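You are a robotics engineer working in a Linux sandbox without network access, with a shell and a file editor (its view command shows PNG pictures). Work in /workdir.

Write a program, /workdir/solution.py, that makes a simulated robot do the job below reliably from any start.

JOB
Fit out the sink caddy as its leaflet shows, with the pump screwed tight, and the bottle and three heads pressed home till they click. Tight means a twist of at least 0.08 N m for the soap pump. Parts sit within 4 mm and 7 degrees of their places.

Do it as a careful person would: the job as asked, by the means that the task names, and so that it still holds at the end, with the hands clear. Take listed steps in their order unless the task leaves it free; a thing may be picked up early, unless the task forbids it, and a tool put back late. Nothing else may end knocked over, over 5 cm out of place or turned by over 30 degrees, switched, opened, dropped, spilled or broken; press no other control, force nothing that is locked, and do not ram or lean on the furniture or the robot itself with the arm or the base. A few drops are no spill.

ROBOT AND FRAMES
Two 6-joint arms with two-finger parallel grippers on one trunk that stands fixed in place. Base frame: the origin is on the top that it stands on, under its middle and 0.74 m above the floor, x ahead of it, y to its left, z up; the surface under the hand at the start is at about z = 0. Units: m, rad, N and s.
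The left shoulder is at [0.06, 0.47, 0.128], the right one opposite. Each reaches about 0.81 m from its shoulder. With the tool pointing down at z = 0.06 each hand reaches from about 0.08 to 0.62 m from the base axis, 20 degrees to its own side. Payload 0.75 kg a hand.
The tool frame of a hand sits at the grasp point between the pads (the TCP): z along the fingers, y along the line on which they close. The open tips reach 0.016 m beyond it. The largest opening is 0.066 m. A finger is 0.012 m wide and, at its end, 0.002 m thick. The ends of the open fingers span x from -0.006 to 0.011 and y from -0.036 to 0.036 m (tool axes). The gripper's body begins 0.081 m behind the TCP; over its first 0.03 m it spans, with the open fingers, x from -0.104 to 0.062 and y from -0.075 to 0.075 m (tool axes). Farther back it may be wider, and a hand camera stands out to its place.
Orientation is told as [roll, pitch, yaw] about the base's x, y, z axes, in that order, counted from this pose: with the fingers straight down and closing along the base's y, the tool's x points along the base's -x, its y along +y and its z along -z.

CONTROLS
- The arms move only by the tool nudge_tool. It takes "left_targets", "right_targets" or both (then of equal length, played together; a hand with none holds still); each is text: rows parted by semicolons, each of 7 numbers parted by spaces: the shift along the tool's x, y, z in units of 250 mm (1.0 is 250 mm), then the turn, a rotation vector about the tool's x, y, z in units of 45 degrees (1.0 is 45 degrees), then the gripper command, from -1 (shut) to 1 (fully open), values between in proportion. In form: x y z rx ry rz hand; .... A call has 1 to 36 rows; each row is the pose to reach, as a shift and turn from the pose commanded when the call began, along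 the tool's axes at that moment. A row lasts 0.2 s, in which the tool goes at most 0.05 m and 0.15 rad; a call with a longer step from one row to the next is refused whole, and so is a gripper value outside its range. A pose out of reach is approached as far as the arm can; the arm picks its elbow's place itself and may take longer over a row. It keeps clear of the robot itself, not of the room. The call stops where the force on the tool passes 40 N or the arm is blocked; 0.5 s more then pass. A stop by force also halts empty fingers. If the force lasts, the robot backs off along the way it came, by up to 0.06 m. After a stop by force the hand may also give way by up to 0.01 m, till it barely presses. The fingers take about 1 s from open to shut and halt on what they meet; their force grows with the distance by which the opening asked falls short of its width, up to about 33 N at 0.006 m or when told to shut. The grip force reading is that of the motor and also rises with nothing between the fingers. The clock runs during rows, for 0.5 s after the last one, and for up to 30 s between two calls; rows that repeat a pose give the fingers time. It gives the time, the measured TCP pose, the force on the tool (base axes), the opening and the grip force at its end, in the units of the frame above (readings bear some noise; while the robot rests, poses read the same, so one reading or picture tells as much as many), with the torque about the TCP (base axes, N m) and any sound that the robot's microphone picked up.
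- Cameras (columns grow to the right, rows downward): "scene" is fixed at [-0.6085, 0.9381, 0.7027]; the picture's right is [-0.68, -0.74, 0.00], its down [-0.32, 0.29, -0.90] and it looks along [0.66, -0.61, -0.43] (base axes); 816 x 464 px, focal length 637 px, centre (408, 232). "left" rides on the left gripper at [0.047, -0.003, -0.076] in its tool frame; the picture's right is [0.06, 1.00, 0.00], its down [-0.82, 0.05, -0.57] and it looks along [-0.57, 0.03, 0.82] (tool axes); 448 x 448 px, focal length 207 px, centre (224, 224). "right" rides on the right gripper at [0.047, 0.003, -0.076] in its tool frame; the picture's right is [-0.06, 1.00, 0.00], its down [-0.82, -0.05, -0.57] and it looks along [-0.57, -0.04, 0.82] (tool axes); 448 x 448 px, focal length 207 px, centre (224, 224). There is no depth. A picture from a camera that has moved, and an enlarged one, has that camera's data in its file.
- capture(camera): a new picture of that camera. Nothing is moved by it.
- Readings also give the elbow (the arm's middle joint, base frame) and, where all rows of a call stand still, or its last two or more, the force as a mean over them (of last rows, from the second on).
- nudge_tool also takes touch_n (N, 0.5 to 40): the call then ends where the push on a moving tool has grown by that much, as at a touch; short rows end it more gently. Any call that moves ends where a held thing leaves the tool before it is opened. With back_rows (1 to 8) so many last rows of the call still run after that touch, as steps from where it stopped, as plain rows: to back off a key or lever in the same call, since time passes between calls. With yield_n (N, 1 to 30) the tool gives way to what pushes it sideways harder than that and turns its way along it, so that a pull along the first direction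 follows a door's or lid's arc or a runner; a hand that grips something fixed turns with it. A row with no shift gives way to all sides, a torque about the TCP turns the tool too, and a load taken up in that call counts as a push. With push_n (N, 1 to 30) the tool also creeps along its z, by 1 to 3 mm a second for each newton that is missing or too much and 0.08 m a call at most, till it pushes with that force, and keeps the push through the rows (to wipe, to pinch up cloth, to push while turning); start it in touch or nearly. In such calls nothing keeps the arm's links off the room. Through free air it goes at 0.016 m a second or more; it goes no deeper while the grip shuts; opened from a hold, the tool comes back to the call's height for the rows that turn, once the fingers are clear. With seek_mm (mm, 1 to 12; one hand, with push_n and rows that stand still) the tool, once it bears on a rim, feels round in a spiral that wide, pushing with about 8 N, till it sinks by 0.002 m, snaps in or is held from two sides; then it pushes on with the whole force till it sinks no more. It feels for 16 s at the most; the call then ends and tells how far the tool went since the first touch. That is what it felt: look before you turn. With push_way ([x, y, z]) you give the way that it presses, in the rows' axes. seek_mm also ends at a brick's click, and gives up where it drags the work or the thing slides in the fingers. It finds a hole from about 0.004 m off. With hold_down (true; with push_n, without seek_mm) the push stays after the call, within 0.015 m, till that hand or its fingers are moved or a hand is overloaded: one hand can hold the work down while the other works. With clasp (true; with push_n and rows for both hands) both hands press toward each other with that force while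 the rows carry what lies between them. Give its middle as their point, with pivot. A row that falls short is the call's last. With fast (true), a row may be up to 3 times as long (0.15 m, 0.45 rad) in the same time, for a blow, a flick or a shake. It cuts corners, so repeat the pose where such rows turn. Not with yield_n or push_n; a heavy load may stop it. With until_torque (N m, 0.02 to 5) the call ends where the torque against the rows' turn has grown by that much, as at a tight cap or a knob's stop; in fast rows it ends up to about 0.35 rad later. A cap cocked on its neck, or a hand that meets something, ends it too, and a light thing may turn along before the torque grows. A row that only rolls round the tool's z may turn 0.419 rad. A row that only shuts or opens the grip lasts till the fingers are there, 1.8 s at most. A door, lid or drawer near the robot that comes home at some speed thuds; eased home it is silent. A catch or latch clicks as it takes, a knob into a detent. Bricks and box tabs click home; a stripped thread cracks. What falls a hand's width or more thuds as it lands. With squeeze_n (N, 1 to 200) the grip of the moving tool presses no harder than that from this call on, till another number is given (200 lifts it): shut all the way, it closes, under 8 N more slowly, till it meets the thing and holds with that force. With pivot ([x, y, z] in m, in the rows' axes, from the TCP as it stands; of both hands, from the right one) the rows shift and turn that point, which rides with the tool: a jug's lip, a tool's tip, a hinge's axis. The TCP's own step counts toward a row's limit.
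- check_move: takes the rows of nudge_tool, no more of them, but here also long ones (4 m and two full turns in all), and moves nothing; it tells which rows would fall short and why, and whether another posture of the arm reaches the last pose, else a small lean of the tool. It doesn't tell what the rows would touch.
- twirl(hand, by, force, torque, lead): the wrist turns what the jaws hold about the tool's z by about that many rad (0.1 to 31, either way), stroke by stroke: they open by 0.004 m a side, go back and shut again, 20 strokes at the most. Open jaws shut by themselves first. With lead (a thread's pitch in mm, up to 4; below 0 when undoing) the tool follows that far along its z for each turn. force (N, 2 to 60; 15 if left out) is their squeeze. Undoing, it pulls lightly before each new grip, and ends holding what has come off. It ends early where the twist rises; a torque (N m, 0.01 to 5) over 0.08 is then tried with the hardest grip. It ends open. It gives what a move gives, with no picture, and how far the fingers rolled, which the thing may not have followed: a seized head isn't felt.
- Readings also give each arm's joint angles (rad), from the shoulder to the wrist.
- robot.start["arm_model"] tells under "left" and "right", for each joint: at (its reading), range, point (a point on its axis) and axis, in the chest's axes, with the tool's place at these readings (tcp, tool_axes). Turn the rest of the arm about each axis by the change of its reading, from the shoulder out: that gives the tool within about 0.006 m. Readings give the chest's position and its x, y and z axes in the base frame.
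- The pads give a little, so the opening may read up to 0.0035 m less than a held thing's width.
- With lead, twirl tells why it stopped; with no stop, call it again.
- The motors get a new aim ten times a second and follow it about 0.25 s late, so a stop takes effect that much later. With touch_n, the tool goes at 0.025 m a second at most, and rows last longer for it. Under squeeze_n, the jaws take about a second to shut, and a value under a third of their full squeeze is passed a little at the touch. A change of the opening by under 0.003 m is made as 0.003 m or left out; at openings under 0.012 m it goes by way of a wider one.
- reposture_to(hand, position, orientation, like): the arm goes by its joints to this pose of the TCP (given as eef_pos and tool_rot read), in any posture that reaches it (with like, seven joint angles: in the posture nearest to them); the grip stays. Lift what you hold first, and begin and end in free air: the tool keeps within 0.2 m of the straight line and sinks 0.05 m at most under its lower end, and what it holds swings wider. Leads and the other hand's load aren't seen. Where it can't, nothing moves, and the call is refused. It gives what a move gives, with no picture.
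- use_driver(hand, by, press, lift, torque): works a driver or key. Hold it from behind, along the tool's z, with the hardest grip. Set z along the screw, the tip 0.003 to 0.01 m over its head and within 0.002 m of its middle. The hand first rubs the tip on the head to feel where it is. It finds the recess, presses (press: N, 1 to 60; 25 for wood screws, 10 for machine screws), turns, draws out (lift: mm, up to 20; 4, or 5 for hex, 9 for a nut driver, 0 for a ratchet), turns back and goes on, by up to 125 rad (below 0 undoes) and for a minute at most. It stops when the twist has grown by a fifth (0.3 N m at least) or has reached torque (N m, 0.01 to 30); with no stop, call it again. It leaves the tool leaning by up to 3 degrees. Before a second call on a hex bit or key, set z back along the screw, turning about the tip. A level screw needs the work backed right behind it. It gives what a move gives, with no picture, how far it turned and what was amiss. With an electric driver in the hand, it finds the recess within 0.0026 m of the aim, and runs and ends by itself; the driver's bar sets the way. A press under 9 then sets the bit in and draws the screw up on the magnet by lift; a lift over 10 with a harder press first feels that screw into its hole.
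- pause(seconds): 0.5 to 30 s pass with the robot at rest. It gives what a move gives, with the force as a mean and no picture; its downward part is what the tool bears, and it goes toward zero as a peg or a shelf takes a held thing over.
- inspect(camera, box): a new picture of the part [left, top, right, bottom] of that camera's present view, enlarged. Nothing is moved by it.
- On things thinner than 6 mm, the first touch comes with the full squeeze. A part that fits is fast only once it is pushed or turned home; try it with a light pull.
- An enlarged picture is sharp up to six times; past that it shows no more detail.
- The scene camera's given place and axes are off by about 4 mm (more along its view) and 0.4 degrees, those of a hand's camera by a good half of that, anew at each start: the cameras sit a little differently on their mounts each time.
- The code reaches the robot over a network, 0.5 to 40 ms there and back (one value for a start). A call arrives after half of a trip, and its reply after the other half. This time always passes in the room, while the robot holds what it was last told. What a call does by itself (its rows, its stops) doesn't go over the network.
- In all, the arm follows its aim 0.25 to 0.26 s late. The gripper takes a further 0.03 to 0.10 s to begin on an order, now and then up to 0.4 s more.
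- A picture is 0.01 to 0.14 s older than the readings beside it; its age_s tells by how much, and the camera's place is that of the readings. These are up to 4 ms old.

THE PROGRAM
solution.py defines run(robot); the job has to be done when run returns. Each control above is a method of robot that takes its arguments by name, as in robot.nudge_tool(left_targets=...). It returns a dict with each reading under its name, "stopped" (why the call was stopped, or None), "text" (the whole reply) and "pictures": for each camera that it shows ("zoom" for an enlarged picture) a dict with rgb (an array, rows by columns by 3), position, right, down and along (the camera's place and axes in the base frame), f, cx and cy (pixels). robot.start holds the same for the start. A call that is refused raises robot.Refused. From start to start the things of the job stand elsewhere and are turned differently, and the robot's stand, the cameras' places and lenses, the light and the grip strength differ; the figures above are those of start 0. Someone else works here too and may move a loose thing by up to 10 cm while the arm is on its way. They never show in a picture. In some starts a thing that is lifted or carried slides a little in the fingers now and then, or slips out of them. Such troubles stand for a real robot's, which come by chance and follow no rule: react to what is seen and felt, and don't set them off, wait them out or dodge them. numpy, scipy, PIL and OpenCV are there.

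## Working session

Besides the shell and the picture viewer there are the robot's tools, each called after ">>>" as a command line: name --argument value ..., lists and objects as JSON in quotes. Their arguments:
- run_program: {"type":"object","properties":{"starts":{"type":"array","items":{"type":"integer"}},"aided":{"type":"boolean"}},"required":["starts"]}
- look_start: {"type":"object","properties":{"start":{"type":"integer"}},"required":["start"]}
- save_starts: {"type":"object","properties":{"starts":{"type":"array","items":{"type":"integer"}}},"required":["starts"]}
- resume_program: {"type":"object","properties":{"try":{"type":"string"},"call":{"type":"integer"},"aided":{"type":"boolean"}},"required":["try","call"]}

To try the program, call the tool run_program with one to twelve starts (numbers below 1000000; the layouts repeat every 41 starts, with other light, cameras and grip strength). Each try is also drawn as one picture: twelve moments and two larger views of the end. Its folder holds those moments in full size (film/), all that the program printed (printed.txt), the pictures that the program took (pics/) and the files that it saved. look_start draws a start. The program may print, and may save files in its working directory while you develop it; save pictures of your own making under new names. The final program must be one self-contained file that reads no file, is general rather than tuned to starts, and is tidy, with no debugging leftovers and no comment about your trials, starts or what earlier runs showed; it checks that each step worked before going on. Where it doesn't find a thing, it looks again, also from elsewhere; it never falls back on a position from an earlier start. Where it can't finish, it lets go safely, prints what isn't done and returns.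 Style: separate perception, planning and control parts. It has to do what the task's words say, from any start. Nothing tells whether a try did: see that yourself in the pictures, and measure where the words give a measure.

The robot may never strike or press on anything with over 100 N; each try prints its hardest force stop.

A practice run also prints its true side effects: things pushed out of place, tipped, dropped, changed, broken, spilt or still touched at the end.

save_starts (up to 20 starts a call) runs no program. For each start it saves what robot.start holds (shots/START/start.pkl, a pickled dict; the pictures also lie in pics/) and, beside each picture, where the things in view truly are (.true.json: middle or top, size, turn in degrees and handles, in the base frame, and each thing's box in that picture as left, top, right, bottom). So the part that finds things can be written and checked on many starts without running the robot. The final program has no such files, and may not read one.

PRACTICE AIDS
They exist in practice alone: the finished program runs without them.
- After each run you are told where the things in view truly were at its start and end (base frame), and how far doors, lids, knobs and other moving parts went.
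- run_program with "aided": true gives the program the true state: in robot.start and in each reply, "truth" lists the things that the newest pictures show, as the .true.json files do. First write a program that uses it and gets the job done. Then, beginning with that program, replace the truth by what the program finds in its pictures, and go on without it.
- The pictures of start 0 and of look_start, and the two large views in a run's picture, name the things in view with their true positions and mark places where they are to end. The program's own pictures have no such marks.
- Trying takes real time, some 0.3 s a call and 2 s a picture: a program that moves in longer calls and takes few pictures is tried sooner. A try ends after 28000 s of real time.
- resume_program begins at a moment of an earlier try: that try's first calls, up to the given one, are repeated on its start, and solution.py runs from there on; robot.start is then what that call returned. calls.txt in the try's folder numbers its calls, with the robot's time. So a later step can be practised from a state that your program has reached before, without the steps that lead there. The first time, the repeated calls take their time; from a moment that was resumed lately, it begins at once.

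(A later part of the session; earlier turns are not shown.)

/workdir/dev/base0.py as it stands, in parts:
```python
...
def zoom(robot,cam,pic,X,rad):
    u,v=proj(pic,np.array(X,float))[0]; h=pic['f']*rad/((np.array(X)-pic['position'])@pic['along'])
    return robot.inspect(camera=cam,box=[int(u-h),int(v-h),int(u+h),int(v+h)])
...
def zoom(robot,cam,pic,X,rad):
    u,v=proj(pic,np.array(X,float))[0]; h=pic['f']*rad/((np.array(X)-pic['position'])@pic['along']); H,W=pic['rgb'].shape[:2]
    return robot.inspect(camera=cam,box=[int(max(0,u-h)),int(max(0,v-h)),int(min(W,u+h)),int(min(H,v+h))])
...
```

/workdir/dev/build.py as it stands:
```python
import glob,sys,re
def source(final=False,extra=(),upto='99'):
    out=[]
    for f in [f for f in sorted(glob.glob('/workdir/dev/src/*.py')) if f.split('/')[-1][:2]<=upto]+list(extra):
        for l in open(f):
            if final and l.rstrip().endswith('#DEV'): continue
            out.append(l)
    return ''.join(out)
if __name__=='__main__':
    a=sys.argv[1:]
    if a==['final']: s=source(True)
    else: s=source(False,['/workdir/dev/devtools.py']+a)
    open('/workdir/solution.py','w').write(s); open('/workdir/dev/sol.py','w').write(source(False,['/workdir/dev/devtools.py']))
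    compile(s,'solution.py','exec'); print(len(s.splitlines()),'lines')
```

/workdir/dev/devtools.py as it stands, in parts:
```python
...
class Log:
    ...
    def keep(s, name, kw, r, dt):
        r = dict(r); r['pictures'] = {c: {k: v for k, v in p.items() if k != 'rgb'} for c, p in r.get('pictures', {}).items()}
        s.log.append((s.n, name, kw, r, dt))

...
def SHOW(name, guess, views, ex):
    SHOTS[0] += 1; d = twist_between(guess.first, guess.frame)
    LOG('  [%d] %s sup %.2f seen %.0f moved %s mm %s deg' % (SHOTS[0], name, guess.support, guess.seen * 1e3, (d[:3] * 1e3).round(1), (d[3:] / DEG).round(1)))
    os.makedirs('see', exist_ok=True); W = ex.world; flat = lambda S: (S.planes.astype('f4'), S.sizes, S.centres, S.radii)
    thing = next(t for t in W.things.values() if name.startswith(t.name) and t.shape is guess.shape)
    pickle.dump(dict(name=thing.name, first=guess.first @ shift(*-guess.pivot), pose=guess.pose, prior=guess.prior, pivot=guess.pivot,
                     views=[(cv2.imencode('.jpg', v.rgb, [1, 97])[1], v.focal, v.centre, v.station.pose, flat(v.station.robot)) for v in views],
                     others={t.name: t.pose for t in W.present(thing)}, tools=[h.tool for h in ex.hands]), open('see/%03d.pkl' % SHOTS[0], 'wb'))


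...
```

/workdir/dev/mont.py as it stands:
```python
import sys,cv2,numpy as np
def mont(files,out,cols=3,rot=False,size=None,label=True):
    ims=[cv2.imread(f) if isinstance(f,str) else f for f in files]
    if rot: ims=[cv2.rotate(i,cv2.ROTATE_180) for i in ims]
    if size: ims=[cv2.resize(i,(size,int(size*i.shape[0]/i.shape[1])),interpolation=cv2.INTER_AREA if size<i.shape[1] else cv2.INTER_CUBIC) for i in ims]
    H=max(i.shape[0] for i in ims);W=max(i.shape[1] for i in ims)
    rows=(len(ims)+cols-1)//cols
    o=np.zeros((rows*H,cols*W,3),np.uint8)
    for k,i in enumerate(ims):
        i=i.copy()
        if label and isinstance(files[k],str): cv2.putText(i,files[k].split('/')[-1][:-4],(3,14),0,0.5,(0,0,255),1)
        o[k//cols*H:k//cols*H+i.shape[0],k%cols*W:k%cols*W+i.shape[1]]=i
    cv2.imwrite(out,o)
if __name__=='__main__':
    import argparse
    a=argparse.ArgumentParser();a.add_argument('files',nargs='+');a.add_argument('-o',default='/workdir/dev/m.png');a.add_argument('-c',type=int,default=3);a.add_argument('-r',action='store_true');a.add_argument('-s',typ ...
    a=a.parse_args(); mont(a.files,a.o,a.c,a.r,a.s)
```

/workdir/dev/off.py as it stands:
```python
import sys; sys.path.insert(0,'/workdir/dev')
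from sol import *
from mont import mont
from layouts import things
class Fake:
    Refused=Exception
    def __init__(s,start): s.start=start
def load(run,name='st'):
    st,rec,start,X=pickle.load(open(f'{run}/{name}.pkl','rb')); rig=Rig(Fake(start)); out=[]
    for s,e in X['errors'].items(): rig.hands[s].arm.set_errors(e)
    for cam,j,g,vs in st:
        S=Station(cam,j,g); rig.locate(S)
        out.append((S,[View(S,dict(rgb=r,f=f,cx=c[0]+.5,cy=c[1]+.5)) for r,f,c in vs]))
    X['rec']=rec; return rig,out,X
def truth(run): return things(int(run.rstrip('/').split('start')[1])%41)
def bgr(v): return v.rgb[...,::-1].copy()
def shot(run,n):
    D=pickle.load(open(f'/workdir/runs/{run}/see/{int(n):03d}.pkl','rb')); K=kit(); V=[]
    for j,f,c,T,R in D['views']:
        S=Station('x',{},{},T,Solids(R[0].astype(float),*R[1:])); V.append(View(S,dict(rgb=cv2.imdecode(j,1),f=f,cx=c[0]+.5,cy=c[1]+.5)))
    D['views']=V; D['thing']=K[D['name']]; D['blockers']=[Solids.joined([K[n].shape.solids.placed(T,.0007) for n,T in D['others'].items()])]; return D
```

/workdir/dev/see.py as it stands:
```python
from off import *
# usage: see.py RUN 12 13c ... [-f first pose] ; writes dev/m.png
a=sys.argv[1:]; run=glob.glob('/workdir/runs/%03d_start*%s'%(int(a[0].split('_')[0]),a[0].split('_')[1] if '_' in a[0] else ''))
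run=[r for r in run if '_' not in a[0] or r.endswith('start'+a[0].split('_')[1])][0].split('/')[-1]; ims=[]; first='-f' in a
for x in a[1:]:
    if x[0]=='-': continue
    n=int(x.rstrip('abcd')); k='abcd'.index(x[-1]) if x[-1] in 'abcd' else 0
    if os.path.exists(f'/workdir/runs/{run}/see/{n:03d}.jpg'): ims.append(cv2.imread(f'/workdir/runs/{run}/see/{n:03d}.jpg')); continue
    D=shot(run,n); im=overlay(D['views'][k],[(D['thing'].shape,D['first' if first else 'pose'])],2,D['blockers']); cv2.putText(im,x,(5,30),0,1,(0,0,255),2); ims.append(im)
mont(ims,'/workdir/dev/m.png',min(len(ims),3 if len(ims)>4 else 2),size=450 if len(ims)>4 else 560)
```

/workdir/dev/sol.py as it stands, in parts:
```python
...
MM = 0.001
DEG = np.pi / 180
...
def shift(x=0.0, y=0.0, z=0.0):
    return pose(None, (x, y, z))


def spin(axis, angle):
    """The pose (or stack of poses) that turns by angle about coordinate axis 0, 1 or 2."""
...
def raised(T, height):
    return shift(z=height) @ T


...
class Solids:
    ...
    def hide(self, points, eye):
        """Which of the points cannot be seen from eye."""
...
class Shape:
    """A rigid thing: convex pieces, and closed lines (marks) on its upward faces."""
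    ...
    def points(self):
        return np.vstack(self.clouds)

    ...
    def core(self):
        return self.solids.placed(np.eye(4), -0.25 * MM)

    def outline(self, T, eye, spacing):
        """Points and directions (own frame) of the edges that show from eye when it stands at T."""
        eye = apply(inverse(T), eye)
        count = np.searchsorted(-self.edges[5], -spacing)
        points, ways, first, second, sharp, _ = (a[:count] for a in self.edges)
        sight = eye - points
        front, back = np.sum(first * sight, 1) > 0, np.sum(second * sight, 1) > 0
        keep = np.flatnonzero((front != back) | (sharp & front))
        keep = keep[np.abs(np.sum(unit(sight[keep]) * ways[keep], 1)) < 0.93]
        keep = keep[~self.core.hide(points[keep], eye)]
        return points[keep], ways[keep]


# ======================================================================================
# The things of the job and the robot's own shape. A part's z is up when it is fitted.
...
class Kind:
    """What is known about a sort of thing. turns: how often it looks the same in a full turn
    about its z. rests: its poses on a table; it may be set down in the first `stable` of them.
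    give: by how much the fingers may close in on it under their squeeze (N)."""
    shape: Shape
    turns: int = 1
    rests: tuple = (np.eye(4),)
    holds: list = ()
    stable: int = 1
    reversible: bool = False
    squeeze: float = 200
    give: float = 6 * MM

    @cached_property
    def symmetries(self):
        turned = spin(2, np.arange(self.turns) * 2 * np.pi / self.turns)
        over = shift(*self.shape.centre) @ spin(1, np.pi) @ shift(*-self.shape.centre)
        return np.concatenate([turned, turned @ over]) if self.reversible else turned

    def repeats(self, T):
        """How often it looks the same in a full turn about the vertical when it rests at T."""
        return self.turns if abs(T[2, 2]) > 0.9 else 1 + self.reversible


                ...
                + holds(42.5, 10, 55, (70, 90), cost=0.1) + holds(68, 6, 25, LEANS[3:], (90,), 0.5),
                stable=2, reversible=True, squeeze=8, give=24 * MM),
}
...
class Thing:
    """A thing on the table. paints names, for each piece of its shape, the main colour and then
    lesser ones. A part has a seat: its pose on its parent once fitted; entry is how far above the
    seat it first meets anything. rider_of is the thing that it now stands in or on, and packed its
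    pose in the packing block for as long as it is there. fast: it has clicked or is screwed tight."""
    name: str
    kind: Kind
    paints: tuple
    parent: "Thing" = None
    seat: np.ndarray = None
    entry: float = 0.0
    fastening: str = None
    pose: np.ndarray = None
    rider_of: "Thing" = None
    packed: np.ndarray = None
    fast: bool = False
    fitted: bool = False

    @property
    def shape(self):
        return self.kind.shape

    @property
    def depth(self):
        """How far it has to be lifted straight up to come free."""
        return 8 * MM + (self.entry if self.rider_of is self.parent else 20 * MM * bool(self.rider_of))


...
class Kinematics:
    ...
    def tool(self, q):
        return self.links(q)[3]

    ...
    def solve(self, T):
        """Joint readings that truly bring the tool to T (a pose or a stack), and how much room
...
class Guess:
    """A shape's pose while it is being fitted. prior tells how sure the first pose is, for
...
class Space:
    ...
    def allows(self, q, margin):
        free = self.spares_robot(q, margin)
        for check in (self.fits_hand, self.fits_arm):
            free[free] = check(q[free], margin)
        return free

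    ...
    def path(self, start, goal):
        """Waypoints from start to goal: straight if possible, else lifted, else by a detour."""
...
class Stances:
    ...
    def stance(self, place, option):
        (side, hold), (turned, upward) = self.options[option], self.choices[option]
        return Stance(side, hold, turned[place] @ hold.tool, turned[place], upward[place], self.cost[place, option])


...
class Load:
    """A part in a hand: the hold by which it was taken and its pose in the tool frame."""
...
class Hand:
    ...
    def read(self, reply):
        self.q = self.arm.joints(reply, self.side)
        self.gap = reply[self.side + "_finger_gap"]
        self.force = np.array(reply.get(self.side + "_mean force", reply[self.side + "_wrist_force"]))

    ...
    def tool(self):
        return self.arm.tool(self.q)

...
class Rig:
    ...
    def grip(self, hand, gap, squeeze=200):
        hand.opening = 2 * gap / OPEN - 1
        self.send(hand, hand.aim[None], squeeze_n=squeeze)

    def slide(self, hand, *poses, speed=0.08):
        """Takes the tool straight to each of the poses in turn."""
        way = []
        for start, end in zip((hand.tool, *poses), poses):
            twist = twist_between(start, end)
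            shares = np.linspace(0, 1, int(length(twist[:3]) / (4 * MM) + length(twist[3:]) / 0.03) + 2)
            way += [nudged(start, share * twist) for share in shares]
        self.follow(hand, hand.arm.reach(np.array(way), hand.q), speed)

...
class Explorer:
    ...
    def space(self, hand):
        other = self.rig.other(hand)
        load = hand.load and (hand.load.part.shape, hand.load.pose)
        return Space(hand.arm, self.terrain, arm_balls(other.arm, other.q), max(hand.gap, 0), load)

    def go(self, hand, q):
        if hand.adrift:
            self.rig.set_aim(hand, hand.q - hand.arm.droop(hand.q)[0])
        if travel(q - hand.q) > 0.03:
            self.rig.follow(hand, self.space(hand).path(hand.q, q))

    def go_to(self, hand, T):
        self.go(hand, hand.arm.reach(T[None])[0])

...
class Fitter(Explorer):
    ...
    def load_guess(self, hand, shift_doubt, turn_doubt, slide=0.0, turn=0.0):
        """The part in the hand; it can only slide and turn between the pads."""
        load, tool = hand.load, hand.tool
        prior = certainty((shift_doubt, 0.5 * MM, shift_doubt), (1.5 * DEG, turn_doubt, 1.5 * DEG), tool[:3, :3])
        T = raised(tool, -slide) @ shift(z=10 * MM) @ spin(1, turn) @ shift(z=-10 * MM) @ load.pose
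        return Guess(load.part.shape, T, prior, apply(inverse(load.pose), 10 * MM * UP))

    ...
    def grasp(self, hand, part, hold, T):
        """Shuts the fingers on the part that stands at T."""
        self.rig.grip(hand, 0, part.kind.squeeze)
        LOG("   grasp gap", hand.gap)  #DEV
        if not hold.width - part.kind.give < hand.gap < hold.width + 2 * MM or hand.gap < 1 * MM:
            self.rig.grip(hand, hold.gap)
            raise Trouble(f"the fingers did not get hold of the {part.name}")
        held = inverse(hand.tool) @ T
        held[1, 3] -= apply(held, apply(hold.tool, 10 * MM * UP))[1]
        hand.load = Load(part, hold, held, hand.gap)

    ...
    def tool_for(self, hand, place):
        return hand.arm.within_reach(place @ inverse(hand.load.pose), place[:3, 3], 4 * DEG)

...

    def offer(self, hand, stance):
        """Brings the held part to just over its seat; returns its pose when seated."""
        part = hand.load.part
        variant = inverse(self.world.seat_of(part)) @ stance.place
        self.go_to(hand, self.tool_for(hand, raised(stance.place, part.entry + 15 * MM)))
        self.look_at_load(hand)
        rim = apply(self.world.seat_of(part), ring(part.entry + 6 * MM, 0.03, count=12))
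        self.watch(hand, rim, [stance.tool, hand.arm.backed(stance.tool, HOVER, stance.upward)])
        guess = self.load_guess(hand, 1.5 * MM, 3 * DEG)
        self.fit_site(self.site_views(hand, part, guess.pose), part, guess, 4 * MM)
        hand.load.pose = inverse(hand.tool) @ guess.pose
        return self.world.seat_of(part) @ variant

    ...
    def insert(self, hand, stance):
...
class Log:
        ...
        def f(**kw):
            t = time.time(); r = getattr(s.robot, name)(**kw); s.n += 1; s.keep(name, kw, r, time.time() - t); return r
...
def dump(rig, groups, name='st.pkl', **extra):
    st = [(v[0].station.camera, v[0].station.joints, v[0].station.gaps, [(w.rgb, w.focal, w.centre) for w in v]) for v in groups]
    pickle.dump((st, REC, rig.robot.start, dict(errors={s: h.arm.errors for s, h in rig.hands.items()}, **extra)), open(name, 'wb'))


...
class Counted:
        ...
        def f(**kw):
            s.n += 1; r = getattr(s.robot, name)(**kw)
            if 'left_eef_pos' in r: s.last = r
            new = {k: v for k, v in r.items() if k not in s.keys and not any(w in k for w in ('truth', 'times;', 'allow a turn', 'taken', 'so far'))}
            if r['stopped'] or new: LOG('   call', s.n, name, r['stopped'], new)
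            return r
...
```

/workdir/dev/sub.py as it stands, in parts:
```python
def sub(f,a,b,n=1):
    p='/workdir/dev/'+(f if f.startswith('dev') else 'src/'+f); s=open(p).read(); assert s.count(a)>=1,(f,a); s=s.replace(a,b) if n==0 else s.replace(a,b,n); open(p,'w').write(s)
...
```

```bash
cd /workdir && cat > /tmp/e.py <<'E'
import sys; sys.path.insert(0,'dev')
from sub import *
sub('00_head','''        keep = keep[~self.core.hide(points[keep], eye)]
        return points[keep], ways[keep]''','''        keep = keep[~self.core.hide(points[keep], eye)]
        return points[keep], ways[keep]

    def scaled(self, factors):
        return Shape([lambda count, piece=piece: piece(count) * factors for piece in self.pieces])''')
sub('70_control','''    pose: np.ndarray
    gap: float

''','''    pose: np.ndarray
    gap: float

    @cached_property
    def shape(self):
        """The part's shape in the grip, where foam is as narrow as the fingers stand."""
        shape, across = self.part.shape, np.abs(self.hold.tool[:3, 1])
        return shape.scaled(1 - across * (1 - self.gap / self.hold.width)) if self.part.kind.soft else shape

''')
sub('70_control','''    def slide(self, hand, *poses''','''    def pinch(self, hand, soft):
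        """Shuts the fingers: hard, or lightly and with time for foam to give."""
        for _ in range(6 if soft else 1):
            gap = hand.gap
            self.grip(hand, 0, 8 if soft else 200)
            if abs(gap - hand.gap) < 0.5 * MM:
                break

    def slide(self, hand, *poses''')
sub('15_parts','''in the first `stable` of them.
    give: by how much the fingers may close in on it under their squeeze (N)."""''','''in the first `stable` of them."""''')
sub('15_parts','''    squeeze: float = 200
    give: float = 6 * MM
''','''    soft: bool = False
''')
sub('15_parts','squeeze=8, give=24 * MM','soft=True')
sub('85_skills','''        self.rig.grip(hand, 0, part.kind.squeeze)
''','''        self.rig.pinch(hand, part.kind.soft)
''')
sub('85_skills','''        if not hold.width - part.kind.give < hand.gap < hold.width + 2 * MM or hand.gap < 1 * MM:''','''        least = 0.5 * hold.width if part.kind.soft else max(hold.width - 6 * MM, 1 * MM)
        if not least < hand.gap < hold.width + 2 * MM:''')
sub('85_skills','Guess(load.part.shape, T, prior','Guess(load.shape, T, prior')
sub('85_skills','''    def offer(self, hand, stance):''','''    def over_seat(self, hand, place):
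        """The posture that holds the load a little above its entry, aside from whatever stands close."""
        steps = [spin(2, heading * DEG)[:3, 0] * aside * MM for aside in (0, 4, 8, 12) for heading in range(0, 360, 45)]
        tools = [self.tool_for(hand, shift(*step) @ raised(place, hand.load.part.entry + 15 * MM)) for step in steps]
        q, room = hand.arm.solve(np.array(tools))
        free = sum(self.space(hand).allows(q, margin) & (room > -0.02) for margin in (4 * MM, 7 * MM))
        return q[np.argmax(free)]

    def offer(self, hand, stance):''')
sub('85_skills','''        self.go_to(hand, self.tool_for(hand, raised(stance.place, part.entry + 15 * MM)))
''','''        self.go(hand, self.over_seat(hand, stance.place))
''')
E
python3 /tmp/e.py; cat dev/sub.py; sed -i 's/if name.startswith(t.name) and t.shape is guess.shape)/if name.startswith(t.name) and not name.startswith(t.name + " head"))/' dev/devtools.py; grep -n "pickle.dump(dict(name=thing.name" dev/devtools.py; sed -n 120,160p dev/devtools.py; python3 dev/build.py; cat dev/resume.txt
```

```text
def sub(f,a,b,n=1):
    p='/workdir/dev/'+(f if f.startswith('dev') else 'src/'+f); s=open(p).read(); assert s.count(a)>=1,(f,a); s=s.replace(a,b) if n==0 else s.replace(a,b,n); open(p,'w').write(s)
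def between(f,a,b,new):
    p='/workdir/dev/src/'+f; s=open(p).read(); i=s.index(a); j=s.index(b,i) if b else len(s); open(p,'w').write(s[:i]+new+s[j:])
73:    pickle.dump(dict(name=thing.name, first=guess.first @ shift(*-guess.pivot), pose=guess.pose, prior=guess.prior, pivot=guess.pivot,
    ex.remap()


def MOVE(hand, reply):
    with open('moves.pkl', 'ab') as f: pickle.dump((hand.side, hand.aim, hand.q, hand.arm.droop(hand.q), hand.arm.jacobian(hand.q).T @ np.r_[hand.force, reply[hand.side + '_wrist_torque']], hand.force, bool(hand.load)), f)


def run(robot):
    cv2.setNumThreads(1); job, resumed = restore(robot, Job)
    if resumed: job.prepare = lambda: None
    job.work()
    LOG('END', job.rig.robot.n, job.rig.robot.last['t'], 'cpu %.0f' % time.process_time())
2610 lines
runs/035_start0/cp_705.pklTraceback (most recent call last):
  File "/tmp/e.py", line 3, in <module>
    sub('00_head','''        keep = keep[~self.core.hide(points[keep], eye)]
    ~~~^^^^^^^^^^^^^^^^^^^^^^^^^^^^^^^^^^^^^^^^^^^^^^^^^^^^^^^^^^^^^^^^^^^^^
            return points[keep], ways[keep]''','''        keep = keep[~self.core.hide(points[keep], eye)]
            ^^^^^^^^^^^^^^^^^^^^^^^^^^^^^^^^^^^^^^^^^^^^^^^^^^^^^^^^^^^^^^^^^^^^^^^^^^^^^^^^^^^^^^^^^^^^^
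    ...<2 lines>...
        def scaled(self, factors):
        ^^^^^^^^^^^^^^^^^^^^^^^^^^
            return Shape([lambda count, piece=piece: piece(count) * factors for piece in self.pieces])''')
            ^^^^^^^^^^^^^^^^^^^^^^^^^^^^^^^^^^^^^^^^^^^^^^^^^^^^^^^^^^^^^^^^^^^^^^^^^^^^^^^^^^^^^^^^^^^^^^
  File "/workdir/dev/sub.py", line 2, in sub
    p='/workdir/dev/'+(f if f.startswith('dev') else 'src/'+f); s=open(p).read(); assert s.count(a)>=1,(f,a); s=s.replace(a,b) if n==0 else s.replace(a,b,n); open(p,'w').write(s)
                                                                  ~~~~^^^
FileNotFoundError: [Errno 2] No such file or directory: '/workdir/dev/src/00_head'
```

```bash
cd /workdir && cat > dev/sub.py <<'E'
def path(f):
    if not f.endswith('.py'): f += '.py'
    return '/workdir/dev/' + (f if f.startswith('dev') else 'src/' + f)
def sub(f,a,b,n=1):
    p=path(f); s=open(p).read(); assert s.count(a)>=1,(f,a); s=s.replace(a,b) if n==0 else s.replace(a,b,n); open(p,'w').write(s)
def between(f,a,b,new):
    p=path(f); s=open(p).read(); i=s.index(a); j=s.index(b,i) if b else len(s); open(p,'w').write(s[:i]+new+s[j:])
E
python3 /tmp/e.py; cat > /tmp/e2.py <<'E'
import sys; sys.path.insert(0,'dev')
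from sub import *
sub('devtools','pickle.dump(dict(name=thing.name, ','pickle.dump(dict(name=thing.name, scale=np.ptp(guess.shape.points, axis=0) / np.ptp(thing.shape.points, axis=0), ')
E
python3 /tmp/e2.py; sed -i "s/\[(D\['thing'\].shape,/[(D['thing'].shape.scaled(D['scale']) if np.abs(D.get('scale',1)-1).max()>.01 else D['thing'].shape,/; s/D.get('scale',1)/D.get('scale',np.ones(3))/" dev/see.py; python3 dev/build.py
```

```text
2634 lines
```

>>> resume_program --try "035_start0" --call 705

```text
start 0: the program ran to its end; ended at 1469 s after 291 calls; force stops 0; side effects: none; picture: runs/037_start0/film.png
truly, at the start (base frame, m): sink caddy middle [0.373, 0.043, 0.021], turned -85.0 degrees; caddy divider middle [0.391, 0.422, 0.032], turned -98.0 degrees; caddy divider middle [0.385, 0.378, 0.032], turned -98.0 degrees; washing-up pad middle [0.208, 0.243, 0.013], turned -88.0 degrees; washing-up pad middle [0.08, 0.143, 0.013], turned -88.0 degrees; washing-up pad middle [0.239, 0.026, 0.013], turned 166.0 degrees; dish brush handle middle [0.36, -0.154, 0.054], turned -66.0 degrees; cup brush handle middle [0.287, -0.175, 0.064], turned -64.0 degrees; dish soap bottle middle [0.212, 0.497, 0.027], turned 81.0 degrees; soap pump middle [0.276, 0.289, 0.017], turned -80.0 degrees; pump head middle [0.106, 0.269, 0.011], turned 79.0 degrees; dish brush head middle [0.368, -0.226, 0.022], turned -173.0 degrees; cup brush head middle [0.237, -0.346, 0.02], turned -19.0 degrees; caddy leaflet middle [0.559, 0.087, 0.133], turned -88.0 degrees; packing block middle [0.385, 0.378, 0.034], turned -98.0 degrees
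truly, at the end (base frame, m): sink caddy middle [0.369, 0.045, 0.021], turned -83.0 degrees; caddy divider middle [0.369, 0.049, 0.038], turned -83.0 degrees; caddy divider middle [0.365, 0.084, 0.038], turned -83.0 degrees; washing-up pad middle [0.36, 0.101, 0.053], turned 96.0 degrees; washing-up pad middle [0.364, 0.065, 0.053], turned 97.0 degrees; washing-up pad middle [0.368, 0.03, 0.053], turned 97.0 degrees; dish brush handle middle [0.377, -0.016, 0.064], turned -159.0 degrees; cup brush handle middle [0.383, -0.072, 0.074], turned -109.0 degrees; dish soap bottle middle [0.357, 0.156, 0.058], turned -173.0 degrees; soap pump middle [0.357, 0.156, 0.083], turned 172.0 degrees; pump head middle [0.358, 0.143, 0.133], turned -84.0 degrees; dish brush head middle [0.376, -0.016, 0.127], turned -168.0 degrees; cup brush head middle [0.384, -0.071, 0.156], turned -160.0 degrees; packing block middle [0.385, 0.379, 0.034], turned -98.0 degrees
Trying again: the blue pad does not sit right yet.
All parts are fitted.
```

View /workdir/runs/037_start0/film.png

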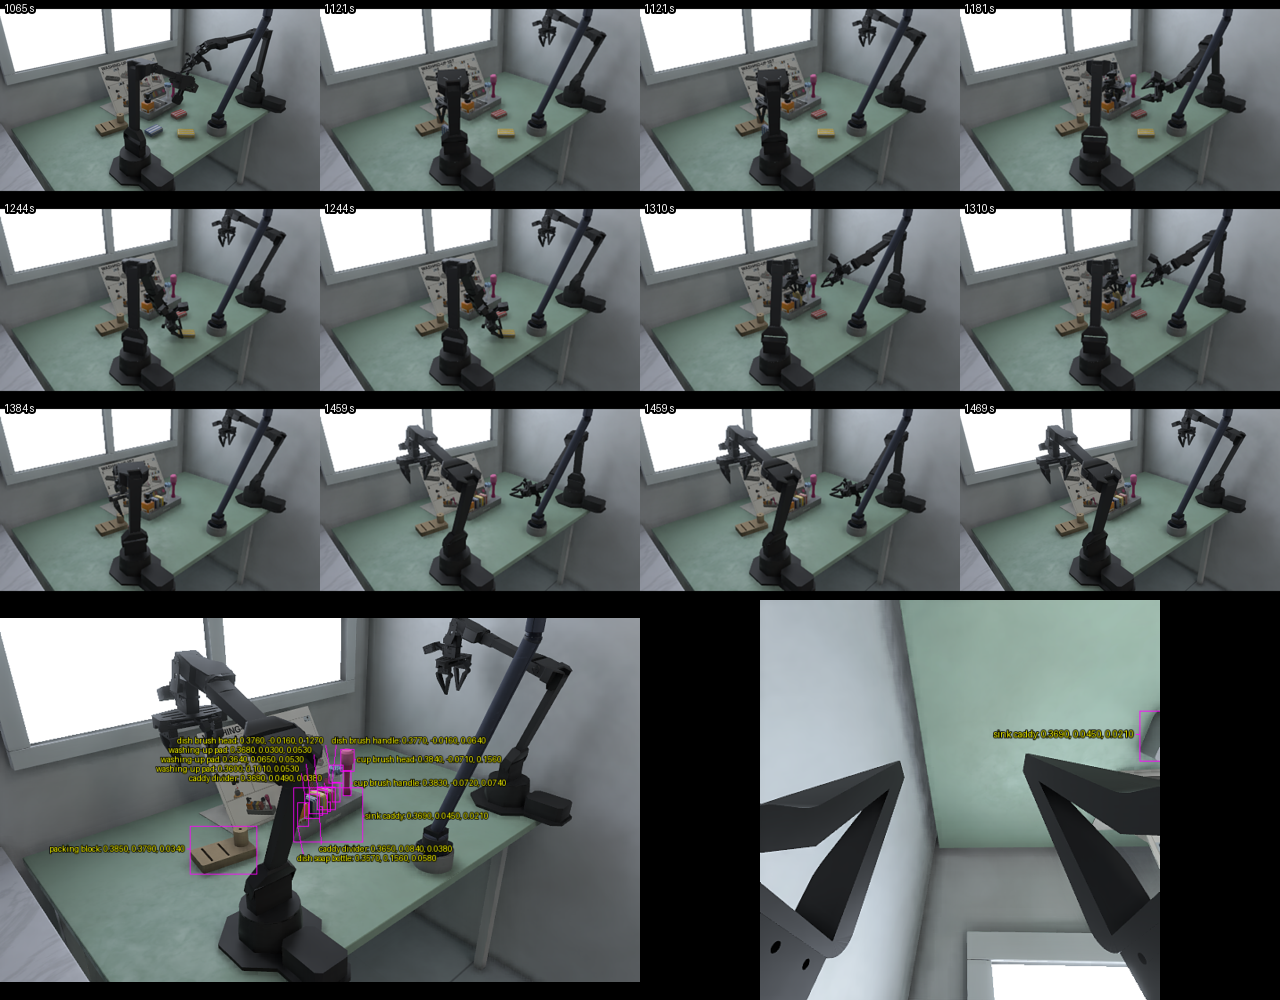

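```bash
cd /workdir && cut -c1-170 runs/037_start0/log.txt | grep -v "confirm\|caddy sup"
```

```text
CHECKPOINT blue pad 705 t 1064.6 cpu 0
   route blue pad table 1.81
   pick left lean 36 up 0.0 cost 0.33 [209.82 209.96  20.49]
  [1] blue pad sup 1.00 seen 278 moved [0.2 0.5 0. ] mm [-0. -0.  0.] deg
   call 711 check_move None {'every row is in reach': ''}
  [2] blue pad sup 0.99 seen 282 moved [-0.2  0.1  0. ] mm [-0.   0.  -0.2] deg
   eased in [ 0.32 -0.75  0.41] [-0.3 -0.3  0.6]
   grasp gap 0.0376
  [3] blue pad in the hand sup 0.96 seen 222 moved [ 1.1  2.8 -3.9] mm [3.1 0.  0. ] deg
CHECKPOINT picked 726 t 1095.2 cpu 3
   route blue pad table 1.48
   table left lean 54 up 0.0 cost 0.24 [240.   376.91  73.88]
  [4] blue pad in the hand sup 0.95 seen 218 moved [-0.2  2.4 -0.1] mm [-2.4  0.5  0.1] deg
   set down miss [0.2  0.42 1.34] [1.  1.3 7.2]
  [5] blue pad sup 1.00 seen 276 moved [ 1.5 -0.1  0. ] mm [ 0.   0.  -0.9] deg
   route blue pad seat 0.04
   pick left lean 7 up 0.0 cost 0.0 [241.51 383.69  77.93]
  [6] blue pad sup 0.92 seen 154 moved [ 0.1 -0.5 -0. ] mm [-0.   0.   0.5] deg
   call 740 check_move None {'every row is in reach': ''}
  [7] blue pad sup 0.96 seen 154 moved [-0.1 -0.2 -0. ] mm [-0.   0.  -0.1] deg
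   eased in [-0.08 -0.22 -0.53] [ 0.2 -0.4  1.5]
   grasp gap 0.0374
  [8] blue pad in the hand sup 0.92 seen 150 moved [-0.   0.  -0.3] mm [ 0.1  0.2 -0.6] deg
CHECKPOINT picked 755 t 1133.9 cpu 5
   route blue pad seat 0.04
   seat left lean 7 up 0.0 cost 0.04 [363.54  99.01  87.93]
  [9] blue pad in the hand sup 0.99 seen 150 moved [0.  0.1 0.1] mm [-0.2 -0.2  0. ] deg
  [12] blue pad sup 0.84 seen 675 moved [0.4 0.  0.6] mm [ 0.3 -2.5  0.9] deg
   at 8.0 [ 0.97  0.25 64.66] [-2.7  1.  -0.2]
   at 4.0 [ 1.17  0.17 61.35] [ 1.2 -0.8  2.5]
   at 0.0 [-0.28 -0.88 55.97] [ 0.  -0.5  1.7]
   at -3.0 [-0.3  -1.06 53.34] [ 0.9 -0.2  1.3]
   bear 2.0 [-0.73 -1.3  51.44] [-0.7 -1.   0. ] 0.0374
   bear 2.0 [-2.71  0.14 47.25] [-1.5  0.6 -1.2] 0.0374
   bear 2.0 [-2.62 -1.58 40.14] [ 1.  -1.7  1. ] 0.0374
   bear 2.0 [-2.81 -1.86 33.04] [ 0.5 -1.1  0.8] 0.0374
   bear 2.0 [-2.77 -1.59 26.23] [ 0.4 -1.2  1. ] 0.0374
   bear 2.0 [-2.03 -0.02 17.41] [-1.4  0.4  0. ] 0.0374
   bear 2.0 [-3.08  0.51 12.89] [-0.3  1.5  0.1] 0.0374
   bear 2.0 [-2.93  0.43  9.  ] [ 0.7 -1.   0.3] 0.0374
   bear 2.0 [-3.37  0.36  4.8 ] [-0.7 -0.5  0.6] 0.0374
   bear 2.0 [-2.81  1.09  0.56] [ 0.1 -0.3  0.6] 0.0374
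   bear 2.0 [-0.66 -0.51 -0.07] [ 0.2 -0.1  3.5] 0.0374
   bear 0.5 [-1.03  0.02  0.01] [-1.53  1.92  0.6 ] 0.0374
  [13] snap down
  [16] blue pad sup 0.93 seen 509 moved [-0.2 -0.7  1. ] mm [-0.5  0.4  0.1] deg
   misfit [0.38 3.39 3.09]
CHECKPOINT released 792 t 1193.0 cpu 6
TROUBLE 792 the blue pad does not sit right yet
CHECKPOINT blue pad 792 t 1193.0 cpu 6
   seat left lean 2 up 0.0 cost 0.1 [361.39  96.4   88.35]
  [17] blue pad sup 0.96 seen 100 moved [-0.3  0.2  0.1] mm [ 0.1  0.2 -1.5] deg
   call 796 check_move None {'every row is in reach': ''}
  [18] blue pad sup 1.00 seen 124 moved [ 0.4  0.6 -1.2] mm [-0.5 -0.5 -0.3] deg
   eased in [-0.11  0.49 -0.18] [-1.1  1.1  0.1]
   grasp gap 0.0381
   bear 2.0 [-2.18 -1.53 -1.36] [-1.7  1.5  5.5] 0.0381
   bear 0.5 [-2.18 -1.52 -1.35] [-1.23  1.34  0.77] 0.0381
  [19] snap down
  [22] blue pad sup 0.93 seen 196 moved [0.1 0.2 0.3] mm [ 0.5 -0.1 -0.1] deg
   misfit [0.25 2.23 1.12]
CHECKPOINT released 819 t 1221.1 cpu 8
CHECKPOINT yellow pad 819 t 1221.1 cpu 8
   route yellow pad table 2.1
   pick left lean 36 up 0.0 cost 0.36 [102.25 164.85  20.5 ]
  [23] yellow pad sup 0.98 seen 298 moved [-3.  -5.4 -0. ] mm [0.  0.  0.1] deg
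   call 823 check_move None {'every row is in reach': ''}
  [24] yellow pad sup 0.97 seen 276 moved [-0.6 -0.8  0. ] mm [-0.   0.  -0.3] deg
   eased in [ 0.43 -0.68  0.22] [ 2.4 -3.1  1.9]
   grasp gap 0.0381
  [25] yellow pad in the hand sup 0.99 seen 172 moved [2.1 2.1 1.8] mm [-1.   0.5 -0.7] deg
CHECKPOINT picked 839 t 1248.5 cpu 10
   route yellow pad table 1.74
   table left lean 54 up 0.0 cost 0.24 [248.09 385.    73.88]
  [26] yellow pad in the hand sup 0.95 seen 170 moved [0.3 0.  0.4] mm [0.2 0.3 0.1] deg
   set down miss [-0.97 -1.36  0.82] [-1.1  1.2  4.3]
  [27] yellow pad sup 1.00 seen 298 moved [-2.  -1.3  0. ] mm [0. 0. 0.] deg
   route yellow pad seat 0.3
   pick left lean 15 up 0.0 cost 0.02 [240.55 383.7   77.66]
  [28] yellow pad sup 0.95 seen 150 moved [0.5 0.1 0. ] mm [ 0.  -0.  -0.3] deg
   call 853 check_move None {'every row is in reach': ''}
  [29] yellow pad sup 0.92 seen 160 moved [-0.6  0.1  0. ] mm [-0.   0.   0.6] deg
   eased in [-0.01 -1.17 -0.3 ] [ 1.8 -1.7  0. ]
   grasp gap 0.0376
  [30] yellow pad in the hand sup 1.00 seen 126 moved [ 0.5 -0.1 -0. ] mm [-0.2  0.4 -0.2] deg
CHECKPOINT picked 870 t 1284.4 cpu 11
   route yellow pad seat 0.28
   seat left lean 15 up 0.0 cost 0.28 [366.17  64.76  87.66]
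  [31] yellow pad in the hand sup 1.00 seen 126 moved [-0.   0.1 -0. ] mm [-0.1 -0.1 -0.3] deg
  [34] yellow pad sup 0.93 seen 606 moved [ 0.2 -0.3  0.7] mm [ 0.4 -1.3 -0.1] deg
   at 8.0 [ 0.54 -0.92 63.96] [ 0.8 -0.4  1.2]
   at 4.0 [ 1.37  0.27 61.88] [-1.1  2.  -0.3]
   at 0.0 [ 0.53 -1.39 57.83] [0.1 0.  1.4]
   at -3.0 [ 0.44 -1.23 53.41] [ 0.  -0.5  0.7]
   bear 2.0 [-0.53  1.44 48.19] [ 1.1 -0.2  0.7] 0.0376
   bear 2.0 [-2.69  0.66 38.47] [-1.   0.4 -0.1] 0.0376
   bear 2.0 [-2.72  0.79 29.77] [-0.6  1.9  0.3] 0.0376
   bear 2.0 [-2.53  0.65 21.16] [-0.5 -0.8  1.3] 0.0376
   bear 2.0 [-2.89  1.76 15.78] [-0.5  1.2  1.3] 0.0376
   bear 2.0 [-3.71  0.66 10.46] [-1.4  1.  -0.5] 0.0376
   bear 2.0 [-4.52  0.47  6.29] [-3.2  1.5 -0.4] 0.0376
   bear 2.0 [-4.56 -0.46  1.66] [ 1.2 -1.3  0.2] 0.0376
   bear 2.0 [-3.77 -2.27 -0.59] [-0.4  0.9  3.7] 0.0376
   bear 2.0 [-2.55 -2.87 -0.97] [-1.7  0.3  3.7] 0.0376
   bear 0.5 [-2.9  -2.43 -0.91] [-1.6   1.68  0.59] 0.0376
  [35] snap down
  [38] yellow pad sup 0.99 seen 541 moved [ 0.3 -0.4 -0. ] mm [-0.3 -0.5 -0.3] deg
   misfit [0.45 2.91 1.07]
CHECKPOINT released 905 t 1336.5 cpu 12
CHECKPOINT red pad 905 t 1336.5 cpu 12
   route red pad table 3.05
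   pick left lean 20 up 0.0 cost 0.25 [241.37  53.3   21.8 ]
  [39] red pad sup 1.00 seen 284 moved [-0.6 -0.7  0. ] mm [-0.   0.  -0.2] deg
   call 909 check_move None {'every row is in reach': ''}
  [40] red pad sup 1.00 seen 280 moved [ 0.4 -0.4  0. ] mm [-0.   0.  -0.1] deg
   eased in [ 0.3  -0.88 -0.26] [-1.1  1.7  0.2]
   grasp gap 0.0374
  [41] red pad in the hand sup 0.96 seen 230 moved [-0.2 -2.5  1.4] mm [ 2.5 -0.4  0.1] deg
CHECKPOINT picked 924 t 1359.7 cpu 14
   route red pad table 2.79
   table left lean 70 up 0.0 cost 0.42 [248.14 354.7   71.42]
  [42] red pad in the hand sup 0.99 seen 230 moved [ 0.4  0.2 -0.2] mm [-0.1 -0.2  0.7] deg
   set down miss [-0.47 -0.62  1.67] [-1.1 -0.4  5.3]
  [43] red pad sup 1.00 seen 282 moved [ 1.  -0.1  0. ] mm [-0.   0.  -0.5] deg
   route red pad seat 1.18
   pick left lean 0 up 0.0 cost 0.2 [240.98 349.89  84.01]
  [44] red pad sup 0.96 seen 158 moved [1.6 0.6 0. ] mm [-0.  0.  0.] deg
   call 939 check_move None {'every row is in reach': ''}
  [45] red pad sup 0.98 seen 170 moved [ 0.3 -0.1  0. ] mm [-0.   0.  -0.1] deg
   eased in [ 0.51 -0.27 -0.51] [ 0.6 -0.3  1.7]
   grasp gap 0.0374
  [46] red pad in the hand sup 0.92 seen 204 moved [ 0.6  0.3 -0.6] mm [-0.6  0.6 -0.1] deg
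CHECKPOINT picked 953 t 1399.8 cpu 16
   route red pad seat 0.98
   seat left lean 0 up 0.0 cost 0.98 [370.18  27.36  94.  ]
  [47] red pad in the hand sup 0.99 seen 172 moved [-0.  -0.1  0.1] mm [ 0.1  0.2 -0. ] deg
  [50] red pad sup 0.87 seen 688 moved [ 0.1 -0.7  0.8] mm [ 0.6 -0.1 -0.3] deg
   at 8.0 [-1.16  0.69 59.83] [ 3.7 -5.9  0.7]
   at 4.0 [-0.83  1.38 56.  ] [-1.9  2.4 -0.4]
   at 0.0 [ 0.38  1.45 52.84] [ 3.4 -4.7  0.9]
   at -3.0 [ 0.03  1.58 52.05] [ 3.9 -6.8  0.8]
   bear 2.0 [-1.75  1.02 46.02] [ 2.7 -3.9  1.7] 0.0374
   bear 2.0 [-4.4   1.31 31.73] [ 1.5 -1.8  0.1] 0.0374
   bear 2.0 [-3.52  1.76 16.74] [ 3.3 -3.4  0.4] 0.0374
   bear 2.0 [-4.44  1.95  9.21] [ 1.7 -2.   0.3] 0.0374
   bear 2.0 [-4.02  1.68  2.96] [-0.9  1.  -0.7] 0.0374
   bear 2.0 [-4.14  0.71  0.08] [-2.6  3.2 -0.4] 0.0374
   bear 2.0 [-3.66 -3.03 -1.07] [ 1.9 -4.9  6.3] 0.0374
   bear 2.0 [-4.14 -2.53 -1.25] [-0.5 -1.3  5.7] 0.0374
   bear 0.5 [-3.15 -2.07  0.49] [-2.27  3.43 -0.3 ] 0.0374
  [51] snap down
  [54] red pad sup 0.95 seen 556 moved [ 0.2 -0.6  0.3] mm [-0.2 -0.3  0.1] deg
   misfit [0.21 2.69 0.73]
CHECKPOINT released 987 t 1451.0 cpu 17
END 996 1469.2 cpu 17
```

```bash
cd /workdir
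ls runs/005*/pics runs/006*/pics runs/007*/pics runs/008*/pics runs/009*/pics 2>/dev/null | head -120 | tr '\n' ' '; ls dev/*.png | tr '\n' ' '; ls runs | head -20
```

```text
runs/005_start0/pics: 000_left.json 000_left.png 000_right.json 000_right.png 000_scene.json 000_scene.png 001_zoom.json 001_zoom.png 003_left.json 003_left.png 004_zoom.json 004_zoom.png  runs/006_start0/pics: 000_left.json 000_left.png 000_right.json 000_right.png 000_scene.json 000_scene.png 003_left.json 003_left.png 004_zoom.json 004_zoom.png 005_zoom.json 005_zoom.png 006_zoom.json 006_zoom.png 007_zoom.json 007_zoom.png 008_zoom.json 008_zoom.png 009_zoom.json 009_zoom.png 010_zoom.json 010_zoom.png  runs/007_start2/pics: 000_left.json 000_left.png 000_right.json 000_right.png 000_scene.json 000_scene.png 003_left.json 003_left.png 004_zoom.json 004_zoom.png 005_zoom.json 005_zoom.png 006_zoom.json 006_zoom.png 007_zoom.json 007_zoom.png  runs/008_start0/pics: 000_left.json 000_left.png 000_right.json 000_right.png 000_scene.json 000_scene.png 003_zoom.json 003_zoom.png 004_right.json 004_right.png 007_zoom.json 007_zoom.png 008_right.json 008_right.png  runs/008_start3/pics: 000_left.json 000_left.png 000_right.json 000_right.png 000_scene.json 000_scene.png 004_zoom.json 004_zoom.png 005_right.json 005_right.png  runs/008_start4/pics: 000_left.json 000_left.png 000_right.json 000_right.png 000_scene.json 000_scene.png  runs/008_start5/pics: 000_left.json 000_left.png 000_right.json 000_right.png 000_scene.json 000_scene.png 003_zoom.json 003_zoom.png 004_right.json 004_right.png 007_zoom.json 007_zoom.png 008_right.json 008_right.png  runs/009_start0/pics: 000_left.json 000_left.png 000_right.json 000_right.png 000_scene.json 000_scene.png 005_left.json 005_left.png 006_zoom.json 006_zoom.png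 007_zoom.json dev/m.png dev/plan0.png dev/plan1.png 002_start1
005_start0
006_start0
007_start2
008_start0
008_start3
008_start4
008_start5
009_start0
010_start0
010_start4
010_start9
011_start0
012_start0
012_start4
013_start0
013_start7
014_start0
014_start12
014_start15
```

```bash
cd /workdir && rm -f dev/m.png && python3 - <<'E'
import sys; sys.path.insert(0,'dev')
from mont import mont
import cv2,glob
f=sorted(glob.glob('runs/006_start0/pics/*zoom.png'))+sorted(glob.glob('runs/007_start2/pics/*zoom.png'))[:2]
mont([cv2.imread(x) for x in f],'dev/m.png',3,size=448)
E
```

```text
(no output)
```

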